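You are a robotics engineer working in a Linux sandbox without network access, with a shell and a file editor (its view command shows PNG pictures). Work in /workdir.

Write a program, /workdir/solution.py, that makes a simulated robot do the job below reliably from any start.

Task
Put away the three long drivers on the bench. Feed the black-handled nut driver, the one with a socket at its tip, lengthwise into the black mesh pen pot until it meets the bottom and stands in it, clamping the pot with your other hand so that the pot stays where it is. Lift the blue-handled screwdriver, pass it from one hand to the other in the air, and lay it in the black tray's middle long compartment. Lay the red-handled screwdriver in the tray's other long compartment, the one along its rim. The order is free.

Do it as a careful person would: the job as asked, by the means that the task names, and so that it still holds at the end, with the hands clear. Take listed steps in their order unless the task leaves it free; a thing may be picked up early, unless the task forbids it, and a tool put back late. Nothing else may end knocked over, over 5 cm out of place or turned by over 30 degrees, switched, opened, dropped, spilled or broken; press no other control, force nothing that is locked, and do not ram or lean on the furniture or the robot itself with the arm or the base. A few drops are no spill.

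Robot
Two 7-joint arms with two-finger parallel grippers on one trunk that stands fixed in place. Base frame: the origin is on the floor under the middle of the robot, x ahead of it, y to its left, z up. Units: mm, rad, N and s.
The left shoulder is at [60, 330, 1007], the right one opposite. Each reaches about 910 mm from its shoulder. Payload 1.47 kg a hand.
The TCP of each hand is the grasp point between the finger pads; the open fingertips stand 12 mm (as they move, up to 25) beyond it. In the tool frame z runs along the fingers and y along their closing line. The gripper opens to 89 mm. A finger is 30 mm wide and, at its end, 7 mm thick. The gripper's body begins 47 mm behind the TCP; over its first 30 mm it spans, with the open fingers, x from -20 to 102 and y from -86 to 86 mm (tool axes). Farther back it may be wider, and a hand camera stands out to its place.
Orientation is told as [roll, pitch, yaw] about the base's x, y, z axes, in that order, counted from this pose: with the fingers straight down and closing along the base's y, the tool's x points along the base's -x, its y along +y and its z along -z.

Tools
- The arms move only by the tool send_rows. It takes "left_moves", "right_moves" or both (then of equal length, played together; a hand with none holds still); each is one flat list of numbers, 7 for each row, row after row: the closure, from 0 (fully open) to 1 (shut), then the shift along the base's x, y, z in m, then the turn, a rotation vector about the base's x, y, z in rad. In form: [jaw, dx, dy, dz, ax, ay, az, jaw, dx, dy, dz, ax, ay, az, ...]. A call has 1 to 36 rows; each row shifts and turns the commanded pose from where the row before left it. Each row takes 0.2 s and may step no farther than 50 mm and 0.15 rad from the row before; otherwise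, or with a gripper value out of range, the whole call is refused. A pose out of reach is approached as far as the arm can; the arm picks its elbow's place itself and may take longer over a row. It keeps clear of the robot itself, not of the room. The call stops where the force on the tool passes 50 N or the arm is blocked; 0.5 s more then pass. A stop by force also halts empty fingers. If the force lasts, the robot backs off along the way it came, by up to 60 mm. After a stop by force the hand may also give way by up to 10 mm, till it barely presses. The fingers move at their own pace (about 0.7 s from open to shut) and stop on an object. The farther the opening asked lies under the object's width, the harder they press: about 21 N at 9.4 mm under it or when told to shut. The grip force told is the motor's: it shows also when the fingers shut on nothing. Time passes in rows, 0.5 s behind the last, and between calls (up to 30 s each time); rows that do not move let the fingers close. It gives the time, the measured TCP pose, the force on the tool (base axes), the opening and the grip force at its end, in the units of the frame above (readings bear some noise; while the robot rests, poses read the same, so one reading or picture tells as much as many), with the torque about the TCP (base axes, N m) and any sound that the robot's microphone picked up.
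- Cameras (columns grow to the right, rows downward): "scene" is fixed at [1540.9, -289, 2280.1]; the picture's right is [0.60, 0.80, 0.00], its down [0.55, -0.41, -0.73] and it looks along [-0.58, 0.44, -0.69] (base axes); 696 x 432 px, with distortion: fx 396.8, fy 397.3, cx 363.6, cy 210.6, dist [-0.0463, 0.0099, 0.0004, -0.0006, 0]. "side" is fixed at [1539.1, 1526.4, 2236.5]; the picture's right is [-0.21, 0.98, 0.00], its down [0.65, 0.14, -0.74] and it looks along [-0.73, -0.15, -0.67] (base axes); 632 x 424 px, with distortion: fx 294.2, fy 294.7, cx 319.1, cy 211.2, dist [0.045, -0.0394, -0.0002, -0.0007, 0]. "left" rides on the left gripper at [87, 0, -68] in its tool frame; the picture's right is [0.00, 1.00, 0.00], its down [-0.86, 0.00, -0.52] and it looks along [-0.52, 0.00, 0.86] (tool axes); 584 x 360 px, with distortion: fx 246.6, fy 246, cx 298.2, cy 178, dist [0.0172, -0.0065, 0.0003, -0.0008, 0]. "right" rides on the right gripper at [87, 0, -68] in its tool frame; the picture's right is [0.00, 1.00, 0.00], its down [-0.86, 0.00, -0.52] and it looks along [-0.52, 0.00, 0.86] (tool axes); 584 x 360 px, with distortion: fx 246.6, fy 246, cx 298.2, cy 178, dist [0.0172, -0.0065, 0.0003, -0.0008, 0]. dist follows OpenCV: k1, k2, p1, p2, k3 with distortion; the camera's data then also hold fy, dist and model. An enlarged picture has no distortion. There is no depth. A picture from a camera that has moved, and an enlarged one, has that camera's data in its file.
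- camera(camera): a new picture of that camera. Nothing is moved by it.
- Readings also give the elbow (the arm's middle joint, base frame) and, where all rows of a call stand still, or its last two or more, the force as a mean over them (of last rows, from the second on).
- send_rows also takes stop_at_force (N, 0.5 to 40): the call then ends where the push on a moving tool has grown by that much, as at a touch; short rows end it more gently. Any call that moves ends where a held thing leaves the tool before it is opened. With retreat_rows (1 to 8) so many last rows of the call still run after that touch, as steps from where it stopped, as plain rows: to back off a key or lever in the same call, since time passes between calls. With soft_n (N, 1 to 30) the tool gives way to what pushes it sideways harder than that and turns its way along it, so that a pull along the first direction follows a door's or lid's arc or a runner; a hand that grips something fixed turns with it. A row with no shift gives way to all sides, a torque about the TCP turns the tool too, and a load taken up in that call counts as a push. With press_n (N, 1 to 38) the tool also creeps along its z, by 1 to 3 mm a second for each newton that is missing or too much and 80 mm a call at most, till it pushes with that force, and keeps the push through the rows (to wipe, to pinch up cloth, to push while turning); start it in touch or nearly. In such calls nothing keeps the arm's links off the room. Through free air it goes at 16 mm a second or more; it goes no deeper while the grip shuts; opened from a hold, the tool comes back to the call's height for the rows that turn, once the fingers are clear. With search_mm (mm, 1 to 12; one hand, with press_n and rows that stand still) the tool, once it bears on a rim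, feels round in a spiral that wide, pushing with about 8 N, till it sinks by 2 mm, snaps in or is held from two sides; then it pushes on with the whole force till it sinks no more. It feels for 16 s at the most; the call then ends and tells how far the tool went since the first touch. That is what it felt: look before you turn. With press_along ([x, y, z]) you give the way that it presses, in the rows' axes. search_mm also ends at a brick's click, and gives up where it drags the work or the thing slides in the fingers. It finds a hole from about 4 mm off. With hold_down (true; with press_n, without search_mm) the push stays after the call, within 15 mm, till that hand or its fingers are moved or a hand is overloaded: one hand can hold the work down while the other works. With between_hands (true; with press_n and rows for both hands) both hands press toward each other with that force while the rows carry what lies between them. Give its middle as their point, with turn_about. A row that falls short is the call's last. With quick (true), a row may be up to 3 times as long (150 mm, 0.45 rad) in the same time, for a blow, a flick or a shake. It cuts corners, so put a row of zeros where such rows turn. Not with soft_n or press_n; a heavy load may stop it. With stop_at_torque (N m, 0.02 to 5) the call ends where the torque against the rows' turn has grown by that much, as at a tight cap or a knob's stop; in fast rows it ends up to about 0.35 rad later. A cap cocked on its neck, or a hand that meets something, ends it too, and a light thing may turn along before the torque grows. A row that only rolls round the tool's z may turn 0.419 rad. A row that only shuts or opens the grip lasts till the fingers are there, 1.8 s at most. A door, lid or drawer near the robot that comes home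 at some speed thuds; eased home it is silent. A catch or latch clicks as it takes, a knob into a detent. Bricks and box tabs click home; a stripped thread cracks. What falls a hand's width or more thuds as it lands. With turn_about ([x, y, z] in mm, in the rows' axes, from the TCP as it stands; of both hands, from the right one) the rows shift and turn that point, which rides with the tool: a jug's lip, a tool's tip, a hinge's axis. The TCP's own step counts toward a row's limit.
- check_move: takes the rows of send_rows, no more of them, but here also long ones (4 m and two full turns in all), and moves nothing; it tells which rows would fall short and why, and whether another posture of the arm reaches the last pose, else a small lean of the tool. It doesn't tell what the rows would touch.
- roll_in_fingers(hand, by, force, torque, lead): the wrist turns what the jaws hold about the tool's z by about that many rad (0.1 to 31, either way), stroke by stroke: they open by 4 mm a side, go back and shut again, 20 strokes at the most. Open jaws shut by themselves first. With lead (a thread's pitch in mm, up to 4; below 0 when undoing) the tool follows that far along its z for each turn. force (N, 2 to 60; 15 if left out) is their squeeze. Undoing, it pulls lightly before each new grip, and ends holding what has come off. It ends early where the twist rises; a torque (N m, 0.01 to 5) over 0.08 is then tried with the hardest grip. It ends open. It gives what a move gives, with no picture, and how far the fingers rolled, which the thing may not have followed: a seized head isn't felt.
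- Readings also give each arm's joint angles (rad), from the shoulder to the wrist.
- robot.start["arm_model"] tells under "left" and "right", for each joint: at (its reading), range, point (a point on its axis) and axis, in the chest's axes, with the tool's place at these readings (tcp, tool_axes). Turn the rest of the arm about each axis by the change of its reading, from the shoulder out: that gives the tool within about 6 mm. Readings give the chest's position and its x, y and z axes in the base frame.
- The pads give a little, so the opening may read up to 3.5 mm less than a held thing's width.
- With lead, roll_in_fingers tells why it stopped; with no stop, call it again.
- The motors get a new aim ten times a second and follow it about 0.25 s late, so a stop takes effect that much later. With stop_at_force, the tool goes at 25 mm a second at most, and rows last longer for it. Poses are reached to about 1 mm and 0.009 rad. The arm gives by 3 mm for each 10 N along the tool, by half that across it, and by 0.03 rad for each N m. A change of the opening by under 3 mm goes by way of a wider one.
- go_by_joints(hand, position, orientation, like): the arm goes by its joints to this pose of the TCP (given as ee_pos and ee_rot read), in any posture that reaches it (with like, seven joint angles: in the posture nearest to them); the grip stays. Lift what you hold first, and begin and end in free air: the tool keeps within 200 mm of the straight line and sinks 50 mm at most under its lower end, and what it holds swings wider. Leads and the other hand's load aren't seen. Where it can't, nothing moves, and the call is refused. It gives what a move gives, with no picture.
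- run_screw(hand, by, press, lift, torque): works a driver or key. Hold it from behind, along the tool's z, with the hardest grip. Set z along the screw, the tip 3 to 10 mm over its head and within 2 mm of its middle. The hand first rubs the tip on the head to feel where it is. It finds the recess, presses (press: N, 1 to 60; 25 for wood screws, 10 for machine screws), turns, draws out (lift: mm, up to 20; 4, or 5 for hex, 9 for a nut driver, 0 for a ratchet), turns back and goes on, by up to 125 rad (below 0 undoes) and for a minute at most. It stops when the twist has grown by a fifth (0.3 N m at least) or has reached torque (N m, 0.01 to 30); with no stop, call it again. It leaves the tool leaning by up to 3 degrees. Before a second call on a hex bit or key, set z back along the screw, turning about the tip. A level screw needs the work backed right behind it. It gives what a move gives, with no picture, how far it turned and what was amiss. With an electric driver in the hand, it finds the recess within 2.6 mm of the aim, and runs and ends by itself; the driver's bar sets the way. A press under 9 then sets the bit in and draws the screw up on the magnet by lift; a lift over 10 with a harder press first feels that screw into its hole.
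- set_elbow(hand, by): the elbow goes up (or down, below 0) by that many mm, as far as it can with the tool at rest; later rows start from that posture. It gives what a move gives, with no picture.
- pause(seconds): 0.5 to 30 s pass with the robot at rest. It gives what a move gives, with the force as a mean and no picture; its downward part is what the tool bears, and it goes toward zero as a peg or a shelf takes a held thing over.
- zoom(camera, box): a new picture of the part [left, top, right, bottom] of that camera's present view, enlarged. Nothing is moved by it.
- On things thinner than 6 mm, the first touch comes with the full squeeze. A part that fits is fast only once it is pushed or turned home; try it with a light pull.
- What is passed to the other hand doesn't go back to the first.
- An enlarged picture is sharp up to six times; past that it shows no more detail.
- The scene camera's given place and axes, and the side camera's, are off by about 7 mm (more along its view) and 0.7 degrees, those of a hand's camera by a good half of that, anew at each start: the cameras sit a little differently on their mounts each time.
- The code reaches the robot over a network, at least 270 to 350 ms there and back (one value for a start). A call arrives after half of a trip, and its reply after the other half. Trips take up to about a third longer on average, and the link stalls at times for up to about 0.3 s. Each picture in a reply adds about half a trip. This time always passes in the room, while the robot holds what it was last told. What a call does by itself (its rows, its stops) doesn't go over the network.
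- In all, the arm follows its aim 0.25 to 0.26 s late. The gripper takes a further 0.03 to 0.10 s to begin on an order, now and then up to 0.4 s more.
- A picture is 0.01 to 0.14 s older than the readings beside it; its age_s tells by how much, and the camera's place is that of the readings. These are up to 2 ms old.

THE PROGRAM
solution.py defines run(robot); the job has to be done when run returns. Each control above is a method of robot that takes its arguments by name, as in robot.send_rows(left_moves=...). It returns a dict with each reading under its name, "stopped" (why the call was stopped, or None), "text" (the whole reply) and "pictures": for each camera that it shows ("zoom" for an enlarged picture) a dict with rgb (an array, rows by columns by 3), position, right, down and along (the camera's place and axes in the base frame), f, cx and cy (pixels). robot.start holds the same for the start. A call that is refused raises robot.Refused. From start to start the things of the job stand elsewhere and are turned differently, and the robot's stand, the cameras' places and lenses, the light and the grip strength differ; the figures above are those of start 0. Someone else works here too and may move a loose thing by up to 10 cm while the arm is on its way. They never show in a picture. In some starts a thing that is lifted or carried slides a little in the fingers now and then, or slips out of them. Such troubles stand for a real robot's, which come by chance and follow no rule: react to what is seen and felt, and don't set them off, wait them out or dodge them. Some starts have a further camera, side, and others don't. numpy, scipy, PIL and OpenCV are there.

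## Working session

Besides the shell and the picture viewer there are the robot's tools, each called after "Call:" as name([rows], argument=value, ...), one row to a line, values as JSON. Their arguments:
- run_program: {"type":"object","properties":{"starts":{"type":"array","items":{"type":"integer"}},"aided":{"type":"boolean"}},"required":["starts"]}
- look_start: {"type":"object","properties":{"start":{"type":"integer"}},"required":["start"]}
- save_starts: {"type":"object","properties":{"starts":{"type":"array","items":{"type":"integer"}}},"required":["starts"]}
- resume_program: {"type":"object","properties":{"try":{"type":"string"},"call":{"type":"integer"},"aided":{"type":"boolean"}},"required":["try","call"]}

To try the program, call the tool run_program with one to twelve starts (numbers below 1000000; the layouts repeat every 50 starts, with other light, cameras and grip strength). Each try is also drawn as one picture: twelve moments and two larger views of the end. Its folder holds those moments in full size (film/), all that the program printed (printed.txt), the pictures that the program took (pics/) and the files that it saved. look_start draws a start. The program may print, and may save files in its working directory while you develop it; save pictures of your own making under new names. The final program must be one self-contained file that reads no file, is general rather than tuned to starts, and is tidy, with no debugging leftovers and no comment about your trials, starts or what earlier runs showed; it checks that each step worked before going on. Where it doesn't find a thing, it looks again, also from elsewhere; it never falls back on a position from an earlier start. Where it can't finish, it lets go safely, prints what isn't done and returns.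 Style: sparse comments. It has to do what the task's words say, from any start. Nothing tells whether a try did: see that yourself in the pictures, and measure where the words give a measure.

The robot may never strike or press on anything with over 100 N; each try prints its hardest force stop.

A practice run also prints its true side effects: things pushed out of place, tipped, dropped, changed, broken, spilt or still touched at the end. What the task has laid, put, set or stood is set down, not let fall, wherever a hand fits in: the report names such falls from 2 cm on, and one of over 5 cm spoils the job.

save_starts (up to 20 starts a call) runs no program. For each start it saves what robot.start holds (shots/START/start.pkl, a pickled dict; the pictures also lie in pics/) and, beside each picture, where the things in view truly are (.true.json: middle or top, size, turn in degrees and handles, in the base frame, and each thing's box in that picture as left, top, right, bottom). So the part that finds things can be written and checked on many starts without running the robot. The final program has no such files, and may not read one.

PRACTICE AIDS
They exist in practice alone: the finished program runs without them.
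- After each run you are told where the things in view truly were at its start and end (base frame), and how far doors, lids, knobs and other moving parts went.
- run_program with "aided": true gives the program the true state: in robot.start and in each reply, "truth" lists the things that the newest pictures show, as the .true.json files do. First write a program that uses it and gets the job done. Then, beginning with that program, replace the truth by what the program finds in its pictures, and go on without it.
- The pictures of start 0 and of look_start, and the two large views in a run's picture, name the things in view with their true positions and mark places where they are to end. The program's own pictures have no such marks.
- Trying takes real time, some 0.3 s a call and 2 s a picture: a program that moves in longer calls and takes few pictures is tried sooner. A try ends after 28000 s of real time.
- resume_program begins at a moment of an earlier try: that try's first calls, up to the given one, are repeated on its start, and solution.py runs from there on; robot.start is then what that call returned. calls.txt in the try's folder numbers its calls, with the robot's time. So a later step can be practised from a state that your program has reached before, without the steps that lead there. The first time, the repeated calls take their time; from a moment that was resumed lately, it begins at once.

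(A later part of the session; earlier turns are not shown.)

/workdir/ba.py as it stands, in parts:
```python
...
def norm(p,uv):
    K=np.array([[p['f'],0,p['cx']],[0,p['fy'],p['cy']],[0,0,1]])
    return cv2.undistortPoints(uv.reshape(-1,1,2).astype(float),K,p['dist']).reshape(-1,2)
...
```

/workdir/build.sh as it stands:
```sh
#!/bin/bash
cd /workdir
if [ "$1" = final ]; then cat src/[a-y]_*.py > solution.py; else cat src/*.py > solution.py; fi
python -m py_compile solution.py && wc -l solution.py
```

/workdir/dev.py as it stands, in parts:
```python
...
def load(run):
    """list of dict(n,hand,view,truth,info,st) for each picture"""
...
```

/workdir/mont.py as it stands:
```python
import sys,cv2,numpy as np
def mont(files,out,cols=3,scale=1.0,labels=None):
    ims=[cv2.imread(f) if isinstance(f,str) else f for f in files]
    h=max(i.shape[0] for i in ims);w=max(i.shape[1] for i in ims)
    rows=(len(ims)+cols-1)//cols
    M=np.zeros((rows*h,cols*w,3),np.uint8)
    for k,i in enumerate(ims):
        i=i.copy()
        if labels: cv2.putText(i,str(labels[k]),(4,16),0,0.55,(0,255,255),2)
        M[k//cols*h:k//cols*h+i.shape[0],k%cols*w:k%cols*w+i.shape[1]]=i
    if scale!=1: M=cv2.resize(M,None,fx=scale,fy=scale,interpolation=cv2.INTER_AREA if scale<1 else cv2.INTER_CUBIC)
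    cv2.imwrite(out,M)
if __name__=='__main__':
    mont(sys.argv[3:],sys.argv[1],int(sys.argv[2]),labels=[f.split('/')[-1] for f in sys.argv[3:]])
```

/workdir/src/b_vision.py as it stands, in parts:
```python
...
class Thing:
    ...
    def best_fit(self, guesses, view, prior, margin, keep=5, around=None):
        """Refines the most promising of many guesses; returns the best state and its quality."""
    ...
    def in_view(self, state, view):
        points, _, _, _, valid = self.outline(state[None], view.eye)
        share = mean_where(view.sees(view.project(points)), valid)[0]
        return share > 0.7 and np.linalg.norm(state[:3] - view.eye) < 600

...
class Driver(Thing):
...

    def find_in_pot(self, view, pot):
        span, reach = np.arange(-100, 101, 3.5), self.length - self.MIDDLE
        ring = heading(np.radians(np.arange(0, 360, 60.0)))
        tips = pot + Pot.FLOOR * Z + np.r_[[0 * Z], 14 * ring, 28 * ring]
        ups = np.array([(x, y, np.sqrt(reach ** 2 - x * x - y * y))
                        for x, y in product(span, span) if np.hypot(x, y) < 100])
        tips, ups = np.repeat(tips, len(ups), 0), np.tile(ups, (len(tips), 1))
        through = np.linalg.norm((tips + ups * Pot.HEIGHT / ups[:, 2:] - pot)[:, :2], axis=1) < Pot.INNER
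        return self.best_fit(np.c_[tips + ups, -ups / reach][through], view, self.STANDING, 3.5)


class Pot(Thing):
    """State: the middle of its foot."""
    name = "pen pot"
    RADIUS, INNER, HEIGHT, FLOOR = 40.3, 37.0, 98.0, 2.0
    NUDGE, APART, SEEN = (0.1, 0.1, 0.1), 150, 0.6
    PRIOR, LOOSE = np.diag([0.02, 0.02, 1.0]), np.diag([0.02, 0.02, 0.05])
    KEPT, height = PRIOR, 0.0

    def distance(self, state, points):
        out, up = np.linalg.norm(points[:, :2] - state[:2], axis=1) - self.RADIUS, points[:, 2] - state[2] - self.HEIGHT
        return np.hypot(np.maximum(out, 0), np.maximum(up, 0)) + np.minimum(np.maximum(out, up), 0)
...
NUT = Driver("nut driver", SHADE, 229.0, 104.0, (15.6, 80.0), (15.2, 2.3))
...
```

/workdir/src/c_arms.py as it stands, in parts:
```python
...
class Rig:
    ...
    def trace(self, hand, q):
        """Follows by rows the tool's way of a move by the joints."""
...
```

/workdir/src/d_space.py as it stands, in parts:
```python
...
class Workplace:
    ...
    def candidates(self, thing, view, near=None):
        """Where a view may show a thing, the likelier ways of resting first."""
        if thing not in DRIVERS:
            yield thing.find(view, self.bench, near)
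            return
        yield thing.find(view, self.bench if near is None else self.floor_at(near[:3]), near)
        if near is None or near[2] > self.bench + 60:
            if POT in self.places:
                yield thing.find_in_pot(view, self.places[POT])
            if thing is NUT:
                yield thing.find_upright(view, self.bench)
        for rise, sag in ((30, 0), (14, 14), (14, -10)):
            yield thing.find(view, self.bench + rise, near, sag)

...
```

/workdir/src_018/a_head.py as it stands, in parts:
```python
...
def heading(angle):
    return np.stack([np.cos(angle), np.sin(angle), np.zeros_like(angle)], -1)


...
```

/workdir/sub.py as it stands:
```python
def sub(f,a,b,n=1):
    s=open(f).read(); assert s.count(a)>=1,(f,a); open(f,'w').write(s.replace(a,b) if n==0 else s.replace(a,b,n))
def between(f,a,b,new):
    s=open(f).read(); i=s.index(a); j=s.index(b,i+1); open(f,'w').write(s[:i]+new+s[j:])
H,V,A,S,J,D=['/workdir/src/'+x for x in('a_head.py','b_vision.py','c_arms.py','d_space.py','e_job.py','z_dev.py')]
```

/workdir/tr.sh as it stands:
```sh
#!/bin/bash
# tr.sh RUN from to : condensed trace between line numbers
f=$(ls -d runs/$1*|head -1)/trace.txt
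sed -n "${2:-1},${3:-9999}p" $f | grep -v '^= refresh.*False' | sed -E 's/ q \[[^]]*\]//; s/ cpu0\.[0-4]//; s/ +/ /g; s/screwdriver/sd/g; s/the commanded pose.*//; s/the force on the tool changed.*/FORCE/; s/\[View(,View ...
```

View /workdir/runs/025_start212/film.png

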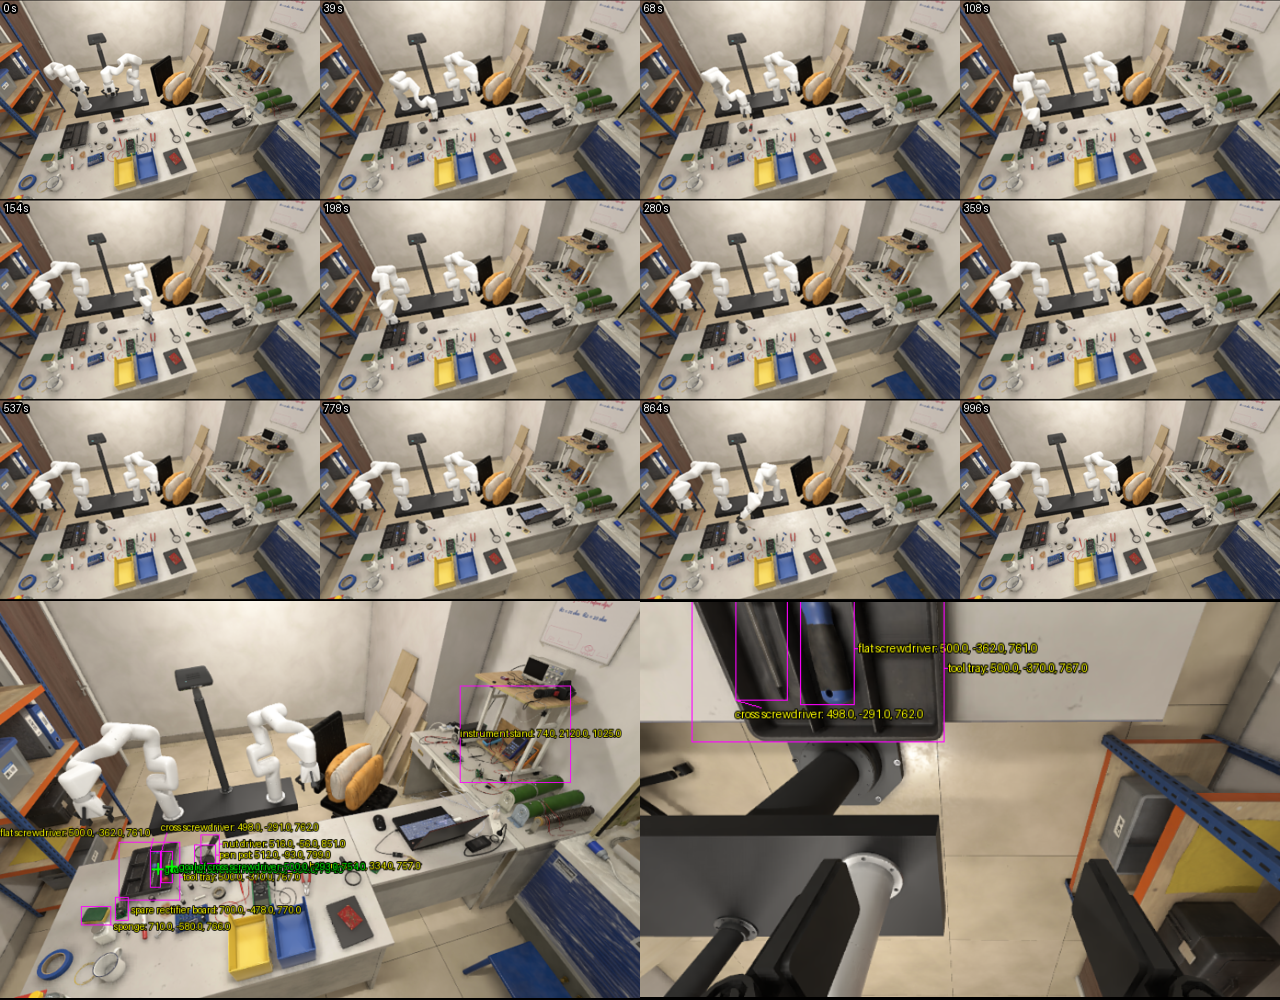

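```bash
cd /workdir; ./tr.sh 025_start212 1 900 140 > v/t.txt; grep -n "feed(left" v/t.txt; sed -n '/^> feed(left/,/identify/p' v/t.txt | head -22; echo ...; grep -n "identify(nut" v/t.txt | cut -c1-100 | grep -v "False None"; tail -42 v/t.txt | head -26; cat > t_q.py <<'E'
from dev import *
P=load('025_start212')
for p in P:
    if p['n']>120: print(p['n'],p['hand'][0],p['view'].eye.round(),[ (t['centre'],t['yaw'],t.get('tilt'),t.get('handles')) for t in p['raw'] if t['name']=='nut driver'])
E
python t_q.py | awk 'NR<16 || NR>38'
```

```text
207:> feed(left)
213:! feed(left) Slipped('the nut driver has slipped out of the left hand')
464:> feed(left)
> feed(left)
 124 go_b left t254 [ 487.7 69. 1011.5] w 33.8 78.4 F [0.1, 0.2, -0.3] g 25.9 
 125 go_b left t256 [ 511.4 71.5 1079.5] w 33.8 78.4 F [-0.7, 0.0, -1.8] g 25.4 
 126 camera left
= check_load(left,) -> 6.83 [21.36 -0. 11.99 1. -0. -0.04]
 127 send left t260 [ 512.3 -57.4 1079.2] w 0.1 78.4 F [0.1, -1.0, -0.9] g 20.1 stopped in row 12 (left hand): the held thing left the tool;
! feed(left) Slipped('the nut driver has slipped out of the left hand')
! stand() Slipped('the nut driver has slipped out of the left hand')
> withdraw()
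 128 send right t261 [511.2 -94.6 837.8] w 0.1 88.9 F [-0.9, 0.6, -0.4] g 0.0 
 129 send right t264 [ 512.3 -191.7 864.5] w 0.1 88.9 F [-0.6, 0.2, -0.1] g 0.0 
> search(nut driver)
 130 go_b left t268 [ 379.8 520. 1049.7] w 0.1 88.9 F [-0.1, 0.2, -0.5] g 19.3 
 131 send right t269 [ 512.3 -191.9 864.4] w 0.1 88.9 F [0.4, 0.8, 0.2] g 0.0 
 132 go_b right t270 [ 512.4 -191.7 934.6] w 0.1 88.9 F [-0.3, -0.7, -0.3] g 0.1 
 133 go_b right t275 [ 449.1 -57.2 1090. ] w 0.1 88.9 F [-0.3, -0.5, 0.1] g 0.2 
 134 camera right
= identify(nut driver,) -> False None cpu2.0
> feed(left)
 292 go_b left t950 [ 509. 201.5 1011.6] w 33.4 78.2 F [0.6, -1.2, -1.3] g 26.2 
 293 go_b left t952 [ 511.3 71.9 1079.6] w 33.4 78.2 F [0.3, -0.1, -0.8] g 25.9 
 294 camera left
...
10:= identify(nut driver,) -> True [579.25 108.6 764.74 0. 1. -0.04] cpu1.5
388:= identify(nut driver,) -> True [512.3 -81.21 897.52 0.12 0.56 -0.82] cpu13.9
420:= identify(nut driver,) -> True [513.12 -82.95 897.26 0.1 0.56 -0.82] cpu13.4
! follow(blue sd,,0.66) Lost('the blue sd is not where it was')
 279 send left t922 [514.4 -83.3 915.4] w 62.8 88.9 F [0.3, -0.2, 0.0] g 0.1 
 280 send left t924 [514.1 -83.2 915.7] w 33.4 88.9 F [0.5, 0.3, 0.3] g 25.7 
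 281 send left t926 [514. -84.1 966.5] w 33.4 88.9 F [0.0, 0.0, -1.7] g 25.8 
 282 send left t928 [ 514.2 -82.8 1044.9] w 33.4 88.9 F [-0.7, -0.8, -1.3] g 26.2 
 283 camera left
= check_load(left,) -> 1.23 [20.04 -0. 14.02 1. -0. 0. ]
 284 go_b left t932 [560.3 399.6 920.1] w 33.4 88.9 F [0.2, 0.0, -0.1] g 26.1 
> clamp(right)
 285 send right t934 [ 380.6 -519.7 1049.8] w 33.4 88.9 F [0.1, 0.0, -0.2] g 0.0 
 286 go_b right t938 [ 511.4 -212.3 916.6] w 33.4 88.9 F [-0.1, 0.2, 0.4] g 0.1 
 287 camera right
= follow(pen pot,) -> 1.11 [511.11 -92.04 752.04]
 288 send right t941 [ 510.9 -160.4 852.1] w 33.4 88.9 F [1.3, -0.4, 0.1] g 0.0 
 289 camera right
= follow(pen pot,) -> 0.37 [511.19 -92.34 752.24]
 290 send right t945 [511.4 -96.3 834.9] w 33.4 88.9 F [-0.2, 1.0, 0.1] g 0.0 
 291 send right t947 [511.7 -96. 835.1] w 33.4 78.2 F [0.3, 0.5, 1.5] g 25.6 
> feed(left)
 292 go_b left t950 [ 509. 201.5 1011.6] w 33.4 78.2 F [0.6, -1.2, -1.3] g 26.2 
 293 go_b left t952 [ 511.3 71.9 1079.6] w 33.4 78.2 F [0.3, -0.1, -0.8] g 25.9 
 294 camera left
= check_load(left,) -> 5.70 [20.05 -0. 14.62 1. -0. -0.03]
 295 send left t956 [ 511.7 -68. 1080.3] w 33.4 78.2 F [0.4, -0.8, -1.7] g 25.9 
 296 camera left
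= check_load(left,) -> 0.42 [19.99 -0. 14.66 1. -0. -0.03]
121 r [ 513. -198.  950.] [([579.0, 170.0, 896.0], 90.0, 0, [[580.0, 102.0, 896.0]])]
126 l [511. 134. 991.] [([511.0, 61.0, 997.0], 100.0, 88, [[512.0, 59.0, 1065.0]])]
134 r [ 513.  -58. 1176.] [([523.0, -43.0, 845.0], 78.0, 59, [[514.0, -87.0, 896.0]])]
138 l [ 452.    1. 1174.] [([523.0, -43.0, 845.0], 78.0, 59, [[514.0, -87.0, 896.0]])]
141 l [ 574.   33. 1174.] [([523.0, -43.0, 845.0], 78.0, 59, [[514.0, -87.0, 896.0]])]
145 r [ 491. -229. 1176.] [([523.0, -43.0, 845.0], 78.0, 59, [[514.0, -87.0, 896.0]])]
148 r [ 681. -150. 1176.] [([523.0, -43.0, 845.0], 78.0, 59, [[514.0, -87.0, 896.0]])]
152 l [ 492.  230. 1174.] [([523.0, -43.0, 845.0], 78.0, 59, [[514.0, -87.0, 896.0]])]
155 l [ 301.  151. 1260.] [([523.0, -43.0, 845.0], 78.0, 59, [[514.0, -87.0, 896.0]])]
158 l [ 682.  250. 1174.] [([523.0, -43.0, 845.0], 78.0, 59, [[514.0, -87.0, 896.0]])]
162 r [ 400. -480. 1262.] [([523.0, -43.0, 845.0], 78.0, 59, [[514.0, -87.0, 896.0]])]
166 l [ 422.  501. 1261.] [([523.0, -43.0, 845.0], 78.0, 59, [[514.0, -87.0, 896.0]])]
170 r [ 513.  -58. 1177.] [([523.0, -43.0, 845.0], 78.0, 59, [[514.0, -87.0, 896.0]])]
174 l [ 452.    0. 1175.] [([523.0, -43.0, 845.0], 78.0, 59, [[514.0, -87.0, 896.0]])]
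177 l [ 573.   33. 1174.] [([523.0, -43.0, 845.0], 78.0, 59, [[514.0, -87.0, 896.0]])]
263 r [ 512.  -79. 1175.] [([523.0, -44.0, 845.0], 80.0, 60, [[515.0, -88.0, 896.0]])]
267 l [ 451.   -1. 1175.] [([523.0, -44.0, 845.0], 80.0, 60, [[515.0, -88.0, 896.0]])]
270 l [518. 126. 957.] [([523.0, -44.0, 845.0], 80.0, 60, [[515.0, -88.0, 896.0]])]
272 l [520.  68. 913.] [([523.0, -44.0, 845.0], 80.0, 60, [[515.0, -88.0, 896.0]])]
276 l [519. 124. 962.] [([523.0, -44.0, 845.0], 80.0, 60, [[515.0, -88.0, 896.0]])]
278 l [520.  60. 914.] [([523.0, -44.0, 845.0], 80.0, 60, [[515.0, -88.0, 896.0]])]
283 l [ 520.   20. 1013.] [([523.0, -49.0, 970.0], 80.0, 62, [[515.0, -89.0, 1025.0]])]
287 r [ 512. -251. 1016.] [([563.0, 479.0, 901.0], 89.0, 47, [[561.0, 411.0, 903.0]])]
289 r [ 512. -199.  951.] [([563.0, 479.0, 901.0], 89.0, 47, [[561.0, 411.0, 903.0]])]
294 l [510. 135. 992.] [([513.0, 53.0, 999.0], -47.0, 90, [[511.0, 55.0, 1067.0]])]
296 l [511.  -8. 990.] [([514.0, -89.0, 1001.0], -64.0, 91, [[512.0, -85.0, 1069.0]])]
307 r [ 409. -213. 1108.] [([516.0, -56.0, 851.0], -93.0, 114, [[518.0, -20.0, 909.0]])]
```

```bash
cd /workdir; tail -17 v/t.txt; cat t_feed.py | head -30; python - <<'E'
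import glob,pickle,re
# lean of the nut driver at the last look, in all recent runs
out=[]
for f in sorted(glob.glob('/workdir/runs/019_*/trace.txt')+glob.glob('/workdir/runs/02[01245]_*/trace.txt')):
    l=[x for x in open(f) if re.match(r'= follow\(nut driver,\[View\],0\.(30|27)\)',x)]
    if l:
        import numpy as np
        v=np.array(re.findall(r'-?\d+\.\d*',l[-1].split('[')[-1].split(']')[0]),float)
        out.append((round(float(np.degrees(np.arctan2(np.hypot(v[3],v[4]),-v[5])))),f.split('/')[-2]))
out.sort(); print([o[0] for o in out]); print(out[-8:])
E
```

```text
= check_load(left,) -> 0.42 [19.99 -0. 14.66 1. -0. -0.03]
 297 send left t958 [ 511.1 -66.1 1062.9] w 33.4 78.2 F [1.3, 0.5, -1.1] g 25.9 
 298 send left t965 [511.2 -67.2 947.9] w 33.4 78.2 F [0.3, 0.0, 0.2] g 25.9 stopped in row 31 (left hand): FORCE
 299 send left t969 [510.6 -30.6 946.5] w 33.4 78.2 F [-0.2, -0.1, -0.7] g 25.6 
 300 send left t971 [511.1 -30.8 946.4] w 69.7 78.2 F [0.3, -0.1, 0.5] g 0.1 
 301 send left t974 [511. 109.4 976. ] w 69.7 78.2 F [-0.5, -0.6, 0.1] g 0.0 
 302 send right t976 [511.7 -96.3 835.1] w 69.7 88.7 F [-0.2, 0.2, -0.7] g 0.1 
 303 send right t979 [ 511.7 -192.6 860.7] w 69.7 88.7 F [0.3, -0.4, 0.4] g 0.1 
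 304 go_b left t982 [ 380.1 520.7 1049.7] w 69.7 88.7 F [0.0, -1.0, 0.7] g 0.1 
> inspect(pen pot,nut driver)
 305 send right t984 [ 511.7 -192.4 860.7] w 69.7 88.7 F [-0.3, 0.2, -0.2] g 0.0 
 306 go_b right t990 [ 479.1 -141.1 1073.9] w 69.7 88.7 F [0.4, 0.8, 0.5] g 0.0 
 307 camera right
= follow(pen pot,) -> 1.08 [511.01 -92.45 751.18]
= follow(nut driver,,0.27) -> 41.84 [517.5 -22.79 904.01 -0.03 -0.51 -0.86]
= in_place(nut driver) -> True 
 308 go_b right t995 [ 380. -520. 1049.9] w 69.7 88.7 F [0.6, -0.4, -0.3] g 0.0 
from dev import *
import os
class Stop(Exception): pass
res={}
for run in ['021_start58','021_start48','021_start79','020_start45','020_start40','020_start43','020_start39','021_start51']:
    L=pickle.load(open(f'/workdir/runs/{run}/log.pkl','rb')); n=[i for i,e in enumerate(L) if e[3] and e[3]['where'][-1:]==['feed']][0]
    j=job_at(run,n-1)
    for station,flip in ((33,1),(55,1),(55,-1),(33,-1),(89,-1),(89,1),(124,-1)):
        for lean in (-24,-12,0,12,24):
            j.loads={'left':(NUT,in_fingers(station,12,flip,lean*flip))}
            def stop(*a): raise Stop
            j.travel=stop
            try: j.feed('left')
            except Stop: ok=1
            except Failed: ok=0
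            res.setdefault((station,flip),{}).setdefault(lean,[]).append(ok)
for k,v in res.items(): print(k,{l:sum(x) for l,x in v.items()})
[4, 4, 5, 5, 5, 5, 5, 5, 5, 5, 5, 6, 6, 7, 7, 7, 7, 7, 7, 7, 7, 7, 8, 8, 8, 8, 8, 8, 8, 8, 8, 8, 8, 9, 9, 9, 9, 9, 9, 9, 9, 9, 10, 10, 10, 10, 10, 10, 11, 11, 11, 11, 11, 11, 11, 12, 12, 12, 13, 13, 14, 14, 15, 16, 16, 16, 16, 31, 40, 41]
[(15, '020_start47'), (16, '019_start24'), (16, '019_start27'), (16, '019_start28'), (16, '020_start45'), (31, '025_start212'), (40, '019_start29'), (41, '019_start30')]
```

```bash
cd /workdir; python - <<'E'
from sub import *
between(V,'    def find_in_pot(self, view, pot):','\n\nclass Pot(','''    def find_at_pot(self, view, pot):
        """Standing in the pot, or beside it and leaning on its rim."""
        span, reach = np.arange(-140, 141, 3.5), self.length - self.MIDDLE
        ups = np.array([(x, y, np.sqrt(reach ** 2 - x * x - y * y))
                        for x, y in product(span, span) if np.hypot(x, y) < 140])
        guesses = []
        for out, count in (0, 1), (14, 6), (28, 6), (60, 15), (85, 18), (110, 24):
            for tip in out * heading(np.arange(count) * 2 * np.pi / count):
                at_rim = np.linalg.norm((tip + ups * Pot.HEIGHT / ups[:, 2:])[:, :2], axis=1)
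                fits = at_rim < Pot.INNER if out < Pot.INNER else np.abs(at_rim - Pot.RADIUS - 4) < 5
                guesses.append(np.c_[pot + Pot.FLOOR * Z + tip + ups, -ups / reach][fits])
        return self.best_fit(np.concatenate(guesses), view, self.STANDING, 3.5)
''')
sub(S,'thing.find_in_pot(','thing.find_at_pot(')
E
cat > t_q.py <<'E'
from dev import *
ims=[];lab=[]
for name,ns in (('025_start212',(134,138,141,145,148,152,307)),('022_start101',(171,175,179,183,186,189,193)),('024_start201',(100,107,110,145)),('022_start107',(128,132)),('021_start58',(125,129))):
    for p in load(name):
        if p['n'] in ns and 'pen pot' in p['info']['places']:
            t=time.process_time(); x,b=NUT.find_at_pot(p['view'],p['info']['places']['pen pot'])
            print(name,p['n'],x,round(b,2),x is not None and NUT.in_view(x,p['view']),[t['handles'] for t in p['raw'] if t['name']=='nut driver'],round(time.process_time()-t,1))
E
python t_q.py
```

```text
025_start212 134 [ 509.62 -109.81  926.68   -0.13    0.29   -0.95] 0.14 True [[[514.0, -87.0, 896.0]]] 0.1
025_start212 138 [511.42 -80.9  899.15   0.12   0.58  -0.81] 0.87 True [[[514.0, -87.0, 896.0]]] 0.1
025_start212 141 [515.15 -81.24 898.55   0.09   0.56  -0.82] 0.63 True [[[514.0, -87.0, 896.0]]] 0.2
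025_start212 145 [ 507.54 -104.9   902.36   -0.44   -0.37   -0.82] 0.14 True [[[514.0, -87.0, 896.0]]] 0.1
025_start212 148 [518.86 -84.9  898.86   0.09   0.61  -0.78] 0.86 True [[[514.0, -87.0, 896.0]]] 0.2
025_start212 152 [513.27 -73.3  901.85   0.11   0.56  -0.82] 0.56 False [[[514.0, -87.0, 896.0]]] 0.1
025_start212 307 [516.51 -24.19 906.78  -0.06  -0.58  -0.82] 0.87 True [[[518.0, -20.0, 909.0]]] 0.1
022_start101 171 [455.73 -72.29 914.15  -0.07   0.23  -0.97] 0.0 True [[[459.0, -22.0, 932.0]]] 0.1
022_start101 175 [412.73 -74.68 894.65   0.34   0.52  -0.78] 0.51 False [[[459.0, -22.0, 932.0]]] 0.1
022_start101 179 [417.11 -66.13 915.11   0.28   0.35  -0.89] 0.17 True [[[459.0, -22.0, 932.0]]] 0.1
022_start101 183 [430.53 -42.06 898.94  -0.39  -0.46  -0.8 ] 0.13 True [[[459.0, -22.0, 932.0]]] 0.2
022_start101 186 [448.86 -36.24 912.02  -0.36  -0.33  -0.87] 0.22 True [[[459.0, -22.0, 932.0]]] 0.1
022_start101 189 [ 446.83 -103.46  901.05   -0.33   -0.5    -0.8 ] 0.34 False [[[459.0, -22.0, 932.0]]] 0.2
022_start101 193 [ 456.34 -135.53  912.88   -0.53    0.16   -0.83] 0.16 True [[[459.0, -22.0, 932.0]]] 0.1
024_start201 100 [439.06 -58.88 916.97   0.21   0.24  -0.95] 0.05 True [[[465.0, 30.0, 932.0]]] 0.1
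024_start201 107 [364.81 -88.27 885.08   0.5   -0.58  -0.64] 0.58 False [[[465.0, 30.0, 932.0]]] 0.1
024_start201 110 None 0.0 False [[[465.0, 30.0, 932.0]]] 0.1
024_start201 145 [448.76 -46.67 929.9   -0.07  -0.07  -1.  ] 0.93 True [[[448.0, -43.0, 935.0]]] 0.1
022_start107 128 [504.77 -68.17 929.13  -0.01  -0.02  -1.  ] 0.47 True [[[506.0, -68.0, 936.0]]] 0.2
022_start107 132 [506.66 -66.52 930.58   0.    -0.04  -1.  ] 0.78 True [[[506.0, -68.0, 936.0]]] 0.1
021_start58 129 [527.18 110.96 872.05   0.08  -0.73  -0.67] 0.32 True [[[556.0, 126.0, 932.0]]] 0.2
```

```bash
cd /workdir; awk 'length>120{print FILENAME": "FNR}' src/[a-y]_*.py; ./build.sh
```

```text
1686 solution.py
```

Call:
run_program(starts=[224,225,226,227,228,229,230,231,232,233,234,235], aided=true)

```text
start 224: the program ran to its end; ended at 248 s after 115 calls; force stops 0; side effects: none; picture: runs/026_start224/film.png
truly, at the start (base frame, mm): pen pot middle [491.0, -140.0, 799.0], turned -62.0 degrees; nut driver middle [597.0, 155.0, 765.0], turned 91.0 degrees; instrument stand middle [74.0, 2120.0, 1025.0], turned 0.0 degrees; flat screwdriver middle [436.0, 344.0, 765.0], turned -145.0 degrees; tool tray top [500.0, -366.0, 754.0], turned 0.0 degrees; cross screwdriver middle [385.0, -57.0, 765.0], turned -94.0 degrees; tool tray top [500.0, -293.0, 754.0], turned 0.0 degrees
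truly, at the end (base frame, mm): pen pot middle [491.0, -140.0, 799.0], turned -62.0 degrees; nut driver middle [496.0, -101.0, 868.0], turned -118.0 degrees; instrument stand middle [74.0, 2120.0, 1025.0], turned 0.0 degrees; flat screwdriver middle [499.0, -366.0, 761.0], turned 0.0 degrees; tool tray top [500.0, -366.0, 754.0], turned 0.0 degrees; cross screwdriver middle [498.0, -292.0, 769.0], turned -179.0 degrees; tool tray top [500.0, -293.0, 754.0], turned 0.0 degrees; tool tray middle [500.0, -370.0, 767.0], turned 0.0 degrees; spare rectifier board middle [700.0, -478.0, 770.0], turned 12.0 degrees; sponge middle [710.0, -580.0, 766.0]; aa battery middle [661.0, 334.0, 757.0], turned 40.0 degrees; worn eraser middle [699.0, -400.0, 755.0], turned 40.0 degrees
truly, parts that move: green multimeter dial turns from -90 (shut) to 90 (open) degrees: -90 at the start, -90 to -90 on the way, -90 at the end

start 225: the program ran to its end; ended at 240 s after 109 calls; force stops 0; side effects: none; picture: runs/026_start225/film.png
truly, at the start (base frame, mm): pen pot middle [500.0, -27.0, 799.0], turned -98.0 degrees; nut driver middle [571.0, 269.0, 765.0], turned -78.0 degrees; instrument stand middle [74.0, 2170.0, 1025.0], turned 0.0 degrees; flat screwdriver middle [473.0, 284.0, 765.0], turned 95.0 degrees; tool tray top [500.0, -316.0, 754.0], turned 0.0 degrees; cross screwdriver middle [396.0, 75.0, 765.0], turned 97.0 degrees; tool tray top [500.0, -243.0, 754.0], turned 0.0 degrees
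truly, at the end (base frame, mm): pen pot middle [499.0, -26.0, 799.0], turned -97.0 degrees; nut driver middle [506.0, 12.0, 868.0], turned -120.0 degrees; instrument stand middle [74.0, 2170.0, 1025.0], turned 0.0 degrees; flat screwdriver middle [499.0, -315.0, 761.0], turned -1.0 degrees; tool tray top [500.0, -315.0, 754.0], turned 0.0 degrees; cross screwdriver middle [498.0, -241.0, 769.0], turned -179.0 degrees; tool tray top [500.0, -242.0, 754.0], turned 0.0 degrees; tool tray middle [500.0, -319.0, 767.0], turned 0.0 degrees; aa battery middle [661.0, 384.0, 757.0], turned 40.0 degrees; spare rectifier board middle [700.0, -428.0, 770.0], turned 12.0 degrees; sponge middle [710.0, -530.0, 766.0]
truly, parts that move: green multimeter dial turns from -90 (shut) to 90 (open) degrees: -90 at the start, -90 to -90 on the way, -90 at the end

start 226: the program ran to its end; ended at 246 s after 110 calls; force stops 0; side effects: none; picture: runs/026_start226/film.png
truly, at the start (base frame, mm): pen pot middle [602.0, -123.0, 799.0], turned -130.0 degrees; nut driver middle [606.0, 66.0, 765.0], turned -77.0 degrees; instrument stand middle [124.0, 2120.0, 1025.0], turned 0.0 degrees; flat screwdriver middle [545.0, 384.0, 765.0], turned -72.0 degrees; tool tray top [550.0, -366.0, 754.0], turned 0.0 degrees; cross screwdriver middle [462.0, 9.0, 765.0], turned -77.0 degrees; tool tray top [550.0, -293.0, 754.0], turned 0.0 degrees; tool tray middle [550.0, -370.0, 767.0], turned 0.0 degrees; bolt middle [700.0, -290.0, 759.0], turned 96.0 degrees; wide capacitor middle [730.0, -340.0, 763.0], turned -10.0 degrees
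truly, at the end (base frame, mm): pen pot middle [604.0, -123.0, 799.0], turned -131.0 degrees; nut driver middle [596.0, -84.0, 867.0], turned -85.0 degrees; instrument stand middle [124.0, 2120.0, 1025.0], turned 0.0 degrees; flat screwdriver middle [548.0, -362.0, 761.0], turned 0.0 degrees; tool tray top [550.0, -365.0, 754.0], turned 0.0 degrees; cross screwdriver middle [551.0, -291.0, 769.0], turned -180.0 degrees; tool tray top [550.0, -292.0, 754.0], turned 0.0 degrees; tool tray middle [550.0, -368.0, 767.0], turned 0.0 degrees
truly, parts that move: green multimeter dial turns from -90 (shut) to 90 (open) degrees: -90 at the start, -90 to -90 on the way, -90 at the end

start 227: the program ran to its end; ended at 295 s after 137 calls; force stops 0; side effects: none; picture: runs/026_start227/film.png
truly, at the start (base frame, mm): pen pot middle [605.0, -156.0, 799.0], turned 31.0 degrees; nut driver middle [630.0, 170.0, 765.0], turned 90.0 degrees; instrument stand middle [124.0, 2120.0, 1025.0], turned 0.0 degrees; flat screwdriver middle [545.0, 341.0, 765.0], turned 106.0 degrees; tool tray top [550.0, -366.0, 754.0], turned 0.0 degrees; cross screwdriver middle [551.0, 19.0, 765.0], turned 0.0 degrees; tool tray top [550.0, -293.0, 754.0], turned 0.0 degrees; tool tray middle [550.0, -370.0, 767.0], turned 0.0 degrees; bolt middle [700.0, -290.0, 759.0], turned 96.0 degrees
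truly, at the end (base frame, mm): pen pot middle [604.0, -156.0, 799.0], turned 31.0 degrees; nut driver middle [594.0, -122.0, 868.0], turned -96.0 degrees; instrument stand middle [124.0, 2120.0, 1025.0], turned 0.0 degrees; flat screwdriver middle [549.0, -366.0, 761.0], turned 0.0 degrees; tool tray top [550.0, -366.0, 754.0], turned 0.0 degrees; cross screwdriver middle [548.0, -294.0, 769.0], turned -180.0 degrees; tool tray top [550.0, -293.0, 754.0], turned 0.0 degrees; tool tray middle [550.0, -370.0, 767.0], turned 0.0 degrees
truly, parts that move: green multimeter dial turns from -90 (shut) to 90 (open) degrees: -90 at the start, -90 to -90 on the way, -90 at the end; top bench drawer slides from 0 (shut) to 360 (open) mm: 0 at the start, 0 to 0 on the way, 0 at the end
Setback: the nut driver has slipped out of the left hand.

start 228: the program ran to its end; ended at 469 s after 192 calls; force stops 0; side effects: none; picture: runs/026_start228/film.png
truly, at the start (base frame, mm): pen pot middle [522.0, -66.0, 799.0], turned -177.0 degrees; nut driver middle [630.0, 220.0, 765.0], turned 90.0 degrees; instrument stand middle [124.0, 2170.0, 1025.0], turned 0.0 degrees; flat screwdriver middle [553.0, 265.0, 765.0], turned 93.0 degrees; tool tray top [550.0, -316.0, 754.0], turned 0.0 degrees; cross screwdriver middle [576.0, 54.0, 765.0], turned 174.0 degrees; tool tray top [550.0, -243.0, 754.0], turned 0.0 degrees
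truly, at the end (base frame, mm): pen pot middle [524.0, -65.0, 799.0], turned -178.0 degrees; nut driver middle [522.0, -25.0, 867.0], turned -79.0 degrees; instrument stand middle [124.0, 2170.0, 1025.0], turned 0.0 degrees; flat screwdriver middle [549.0, -312.0, 761.0], turned 1.0 degrees; tool tray top [550.0, -315.0, 754.0], turned 0.0 degrees; cross screwdriver middle [551.0, -240.0, 769.0], turned -180.0 degrees; tool tray top [550.0, -242.0, 754.0], turned 0.0 degrees; tool tray middle [550.0, -319.0, 767.0], turned 0.0 degrees
truly, parts that move: green multimeter dial turns from -90 (shut) to 90 (open) degrees: -90 at the start, -90 to -90 on the way, -90 at the end
Setback: the nut driver has slipped out of the left hand.
Setback: the nut driver has slipped out of the left hand.

start 229: the program ran to its end; ended at 263 s after 113 calls; force stops 0; side effects: none; picture: runs/026_start229/film.png
truly, at the start (base frame, mm): pen pot middle [419.0, -123.0, 799.0], turned -99.0 degrees; nut driver middle [522.0, 194.0, 765.0], turned -79.0 degrees; instrument stand middle [24.0, 2170.0, 1025.0], turned 0.0 degrees; flat screwdriver middle [450.0, 220.0, 765.0], turned 90.0 degrees; tool tray top [450.0, -316.0, 754.0], turned 0.0 degrees; cross screwdriver middle [364.0, 237.0, 765.0], turned 67.0 degrees; tool tray top [450.0, -243.0, 754.0], turned 0.0 degrees; block battery middle [610.0, 75.0, 774.0], turned 30.0 degrees; tool tray middle [450.0, -320.0, 767.0], turned 0.0 degrees
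truly, at the end (base frame, mm): pen pot middle [418.0, -123.0, 799.0], turned -98.0 degrees; nut driver middle [426.0, -85.0, 868.0], turned -99.0 degrees; instrument stand middle [24.0, 2170.0, 1025.0], turned 0.0 degrees; flat screwdriver middle [452.0, -319.0, 761.0], turned 180.0 degrees; tool tray top [450.0, -316.0, 754.0], turned 0.0 degrees; cross screwdriver middle [449.0, -240.0, 769.0], turned 179.0 degrees; tool tray top [450.0, -243.0, 754.0], turned 0.0 degrees; tool tray middle [450.0, -320.0, 767.0], turned 0.0 degrees; aa battery middle [611.0, 384.0, 757.0], turned 40.0 degrees; sponge middle [660.0, -530.0, 766.0]; spare rectifier board middle [650.0, -428.0, 770.0], turned 12.0 degrees; worn eraser middle [649.0, -350.0, 755.0], turned 40.0 degrees; pliers middle [710.0, 447.0, 758.0], turned -8.0 degrees; aa battery middle [671.0, 356.0, 757.0], turned -20.0 degrees; wide capacitor middle [630.0, -290.0, 763.0], turned -10.0 degrees
truly, parts that move: green multimeter dial turns from -90 (shut) to 90 (open) degrees: -90 at the start, -90 to -90 on the way, -90 at the end

start 230: the program ran to its end; ended at 312 s after 145 calls; force stops 0; side effects: cell a was pushed out of place; picture: runs/026_start230/film.png
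truly, at the start (base frame, mm): pen pot middle [476.0, 8.0, 799.0], turned -176.0 degrees; nut driver middle [536.0, 316.0, 765.0], turned -95.0 degrees; instrument stand middle [24.0, 2170.0, 1025.0], turned 0.0 degrees; flat screwdriver middle [450.0, 220.0, 765.0], turned 90.0 degrees; tool tray top [450.0, -316.0, 754.0], turned 0.0 degrees; cross screwdriver middle [373.0, 190.0, 765.0], turned -75.0 degrees; tool tray top [450.0, -243.0, 754.0], turned 0.0 degrees; tool tray middle [450.0, -320.0, 767.0], turned 0.0 degrees; block battery middle [610.0, 75.0, 774.0], turned 30.0 degrees; bolt middle [600.0, -240.0, 759.0], turned 96.0 degrees; tall capacitor middle [608.0, -110.0, 765.0], turned -90.0 degrees; bolt middle [615.0, -165.0, 759.0], turned 25.0 degrees; red test prod middle [642.0, 129.0, 756.0], turned 9.0 degrees; wide capacitor middle [630.0, -290.0, 763.0], turned -10.0 degrees; black test prod middle [642.0, 300.0, 756.0], turned -5.0 degrees; 10 ohm cement resistor middle [620.0, -40.0, 755.0], turned 65.0 degrees
truly, at the end (base frame, mm): pen pot middle [476.0, 8.0, 799.0], turned -176.0 degrees; nut driver middle [476.0, 42.0, 869.0], turned -91.0 degrees; instrument stand middle [24.0, 2170.0, 1025.0], turned 0.0 degrees; flat screwdriver middle [453.0, -319.0, 762.0], turned -178.0 degrees; tool tray top [450.0, -316.0, 754.0], turned 0.0 degrees; cross screwdriver middle [449.0, -239.0, 769.0], turned 179.0 degrees; tool tray top [450.0, -243.0, 754.0], turned 0.0 degrees; tool tray middle [450.0, -320.0, 767.0], turned 0.0 degrees; sponge middle [660.0, -530.0, 766.0]; spare rectifier board middle [650.0, -428.0, 770.0], turned 12.0 degrees; aa battery middle [639.0, 369.0, 757.0], turned 53.0 degrees; worn eraser middle [649.0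, -350.0, 755.0], turned 40.0 degrees; pliers middle [710.0, 447.0, 758.0], turned -8.0 degrees; wide capacitor middle [630.0, -290.0, 763.0], turned -10.0 degrees; aa battery middle [671.0, 356.0, 757.0], turned -20.0 degrees
truly, parts that move: green multimeter dial turns from -90 (shut) to 90 (open) degrees: -90 at the start, -90 to -90 on the way, -90 at the end
Setback: the red screwdriver has slipped out of the right hand.
Setback: the nut driver has slipped out of the left hand.

start 231: the program ran to its end; ended at 593 s after 263 calls; force stops 0; side effects: screwdriver on the floor; picture: runs/026_start231/film.png
truly, at the start (base frame, mm): pen pot middle [511.0, -122.0, 799.0], turned 22.0 degrees; nut driver middle [530.0, 220.0, 765.0], turned 90.0 degrees; instrument stand middle [24.0, 2170.0, 1025.0], turned 0.0 degrees; flat screwdriver middle [351.0, 281.0, 765.0], turned -105.0 degrees; tool tray top [450.0, -316.0, 754.0], turned 0.0 degrees; cross screwdriver middle [380.0, -44.0, 765.0], turned 61.0 degrees; tool tray top [450.0, -243.0, 754.0], turned 0.0 degrees; tool tray middle [450.0, -320.0, 767.0], turned 0.0 degrees; block battery middle [610.0, 75.0, 774.0], turned 30.0 degrees; bolt middle [600.0, -240.0, 759.0], turned 96.0 degrees; wide capacitor middle [630.0, -290.0, 763.0], turned -10.0 degrees; bolt middle [615.0, -165.0, 759.0], turned 25.0 degrees; tall capacitor middle [608.0, -110.0, 765.0], turned -90.0 degrees
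truly, at the end (base frame, mm): pen pot middle [513.0, -121.0, 799.0], turned 20.0 degrees; nut driver middle [513.0, -82.0, 867.0], turned -94.0 degrees; instrument stand middle [24.0, 2170.0, 1025.0], turned 0.0 degrees; flat screwdriver middle [450.0, -320.0, 762.0], turned -178.0 degrees; tool tray top [450.0, -316.0, 754.0], turned 0.0 degrees; cross screwdriver middle [266.0, -103.0, 15.0], turned 63.0 degrees; tool tray top [450.0, -243.0, 754.0], turned 0.0 degrees; tool tray middle [450.0, -320.0, 767.0], turned 0.0 degrees; aa battery middle [611.0, 384.0, 757.0], turned 40.0 degrees; sponge middle [660.0, -530.0, 766.0]; spare rectifier board middle [650.0, -428.0, 770.0], turned 12.0 degrees; worn eraser middle [649.0, -350.0, 755.0], turned 40.0 degrees; pliers middle [710.0, 447.0, 758.0], turned -8.0 degrees; aa battery middle [671.0, 356.0, 757.0], turned -20.0 degrees; wide capacitor middle [630.0, -290.0, 763.0], turned -10.0 degrees
truly, parts that move: green multimeter dial turns from -90 (shut) to 90 (open) degrees: -90 at the start, -90 to -90 on the way, -90 at the end
Setback: the red screwdriver has slipped out of the right hand.
Setback: the red screwdriver was not found.
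Setback: the red screwdriver was not found.
Setback: the red screwdriver was not found.
Setback: the red screwdriver was not found.
Not done: the red screwdriver has not been set down in its place.

start 232: the program ran to its end; ended at 264 s after 114 calls; force stops 0; side effects: none; picture: runs/026_start232/film.png
truly, at the start (base frame, mm): pen pot middle [504.0, -104.0, 799.0], turned 155.0 degrees; nut driver middle [630.0, 220.0, 765.0], turned 90.0 degrees; instrument stand middle [124.0, 2170.0, 1025.0], turned 0.0 degrees; flat screwdriver middle [550.0, 220.0, 765.0], turned 90.0 degrees; tool tray top [550.0, -316.0, 754.0], turned 0.0 degrees; cross screwdriver middle [477.0, 228.0, 765.0], turned 86.0 degrees; tool tray top [550.0, -243.0, 754.0], turned 0.0 degrees; tool tray middle [550.0, -320.0, 767.0], turned 0.0 degrees
truly, at the end (base frame, mm): pen pot middle [504.0, -104.0, 799.0], turned 156.0 degrees; nut driver middle [502.0, -65.0, 868.0], turned -96.0 degrees; instrument stand middle [124.0, 2170.0, 1025.0], turned 0.0 degrees; flat screwdriver middle [550.0, -315.0, 761.0], turned -1.0 degrees; tool tray top [550.0, -316.0, 754.0], turned 0.0 degrees; cross screwdriver middle [549.0, -243.0, 769.0], turned -180.0 degrees; tool tray top [550.0, -243.0, 754.0], turned 0.0 degrees; tool tray middle [550.0, -320.0, 767.0], turned 0.0 degrees
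truly, parts that move: green multimeter dial turns from -90 (shut) to 90 (open) degrees: -90 at the start, -90 to -90 on the way, -90 at the end

start 233: the program ran to its end; ended at 250 s after 117 calls; force stops 0; side effects: none; picture: runs/026_start233/film.png
truly, at the start (base frame, mm): pen pot middle [435.0, -38.0, 799.0], turned -126.0 degrees; nut driver middle [501.0, 174.0, 765.0], turned 71.0 degrees; instrument stand middle [24.0, 2120.0, 1025.0], turned 0.0 degrees; flat screwdriver middle [432.0, 338.0, 765.0], turned 169.0 degrees; tool tray top [450.0, -366.0, 754.0], turned 0.0 degrees; cross screwdriver middle [380.0, 179.0, 765.0], turned -76.0 degrees; tool tray top [450.0, -293.0, 754.0], turned 0.0 degrees; tool tray middle [450.0, -370.0, 767.0], turned 0.0 degrees; block battery middle [610.0, 25.0, 774.0], turned 30.0 degrees; tall capacitor middle [608.0, -160.0, 765.0], turned -90.0 degrees; bolt middle [600.0, -290.0, 759.0], turned 96.0 degrees; bolt middle [615.0, -215.0, 759.0], turned 25.0 degrees; wide capacitor middle [630.0, -340.0, 763.0], turned -10.0 degrees; red test prod middle [642.0, 79.0, 756.0], turned 9.0 degrees; 10 ohm cement resistor middle [620.0, -90.0, 755.0], turned 65.0 degrees; black test prod middle [642.0, 250.0, 756.0], turned -5.0 degrees
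truly, at the end (base frame, mm): pen pot middle [435.0, -38.0, 799.0], turned -126.0 degrees; nut driver middle [444.0, -1.0, 851.0], turned -115.0 degrees; instrument stand middle [24.0, 2120.0, 1025.0], turned 0.0 degrees; flat screwdriver middle [455.0, -358.0, 761.0], turned 178.0 degrees; tool tray top [450.0, -365.0, 754.0], turned 0.0 degrees; cross screwdriver middle [448.0, -291.0, 769.0], turned -179.0 degrees; tool tray top [449.0, -292.0, 754.0], turned 0.0 degrees; tool tray middle [450.0, -369.0, 767.0], turned 0.0 degrees; spare rectifier board middle [650.0, -478.0, 770.0], turned 12.0 degrees; sponge middle [660.0, -580.0, 766.0]; worn eraser middle [649.0, -400.0, 755.0], turned 40.0 degrees; aa battery middle [611.0, 334.0, 757.0], turned 40.0 degrees; wide capacitor middle [630.0, -340.0, 763.0], turned -10.0 degrees; bolt middle [600.0, -290.0, 759.0], turned 96.0 degrees; pliers middle [710.0, 397.0, 758.0], turned -8.0 degrees
truly, parts that move: green multimeter dial turns from -90 (shut) to 90 (open) degrees: -90 at the start, -90 to -90 on the way, -90 at the end

start 234: the program ran to its end; ended at 245 s after 109 calls; force stops 0; side effects: none; picture: runs/026_start234/film.png
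truly, at the start (base frame, mm): pen pot middle [549.0, -171.0, 799.0], turned -53.0 degrees; nut driver middle [574.0, 148.0, 765.0], turned 101.0 degrees; instrument stand middle [74.0, 2120.0, 1025.0], turned 0.0 degrees; flat screwdriver middle [493.0, 129.0, 765.0], turned -88.0 degrees; tool tray top [500.0, -366.0, 754.0], turned 0.0 degrees; cross screwdriver middle [414.0, 87.0, 765.0], turned -75.0 degrees; tool tray top [500.0, -293.0, 754.0], turned 0.0 degrees; tool tray middle [500.0, -370.0, 767.0], turned 0.0 degrees
truly, at the end (base frame, mm): pen pot middle [551.0, -171.0, 799.0], turned -54.0 degrees; nut driver middle [550.0, -132.0, 867.0], turned -107.0 degrees; instrument stand middle [74.0, 2120.0, 1025.0], turned 0.0 degrees; flat screwdriver middle [498.0, -366.0, 761.0], turned 0.0 degrees; tool tray top [501.0, -366.0, 754.0], turned 0.0 degrees; cross screwdriver middle [499.0, -291.0, 769.0], turned -179.0 degrees; tool tray top [501.0, -293.0, 754.0], turned 0.0 degrees; tool tray middle [501.0, -370.0, 767.0], turned 0.0 degrees; spare rectifier board middle [700.0, -478.0, 770.0], turned 12.0 degrees; sponge middle [710.0, -580.0, 766.0]; aa battery middle [661.0, 334.0, 757.0], turned 40.0 degrees; worn eraser middle [699.0, -400.0, 755.0], turned 40.0 degrees
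truly, parts that move: green multimeter dial turns from -90 (shut) to 90 (open) degrees: -90 at the start, -90 to -90 on the way, -90 at the end

start 235: the program ran to its end; ended at 257 s after 112 calls; force stops 0; side effects: none; picture: runs/026_start235/film.png
truly, at the start (base frame, mm): pen pot middle [567.0, -69.0, 799.0], turned 153.0 degrees; nut driver middle [491.0, 170.0, 765.0], turned -53.0 degrees; instrument stand middle [74.0, 2170.0, 1025.0], turned 0.0 degrees; flat screwdriver middle [470.0, 417.0, 765.0], turned 66.0 degrees; tool tray top [500.0, -316.0, 754.0], turned 0.0 degrees; cross screwdriver middle [460.0, -61.0, 765.0], turned 102.0 degrees; tool tray top [500.0, -243.0, 754.0], turned 0.0 degrees; tool tray middle [500.0, -320.0, 767.0], turned 0.0 degrees; bolt middle [650.0, -240.0, 759.0], turned 96.0 degrees; wide capacitor middle [680.0, -290.0, 763.0], turned -10.0 degrees; worn eraser middle [699.0, -350.0, 755.0], turned 40.0 degrees; bolt middle [665.0, -165.0, 759.0], turned 25.0 degrees; spare rectifier board middle [700.0, -428.0, 770.0], turned 12.0 degrees; block battery middle [660.0, 75.0, 774.0], turned 30.0 degrees; tall capacitor middle [658.0, -110.0, 765.0], turned -90.0 degrees
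truly, at the end (base frame, mm): pen pot middle [567.0, -69.0, 799.0], turned 153.0 degrees; nut driver middle [561.0, -30.0, 868.0], turned -80.0 degrees; instrument stand middle [74.0, 2170.0, 1025.0], turned 0.0 degrees; flat screwdriver middle [500.0, -321.0, 761.0], turned 0.0 degrees; tool tray top [500.0, -318.0, 754.0], turned 1.0 degrees; cross screwdriver middle [500.0, -249.0, 769.0], turned 180.0 degrees; tool tray top [500.0, -245.0, 754.0], turned 1.0 degrees; tool tray middle [500.0, -322.0, 767.0], turned 1.0 degrees; aa battery middle [661.0, 384.0, 757.0], turned 40.0 degrees; spare rectifier board middle [700.0, -428.0, 770.0], turned 12.0 degrees; sponge middle [710.0, -530.0, 766.0]
truly, parts that move: green multimeter dial turns from -90 (shut) to 90 (open) degrees: -90 at the start, -90 to -90 on the way, -90 at the end
```

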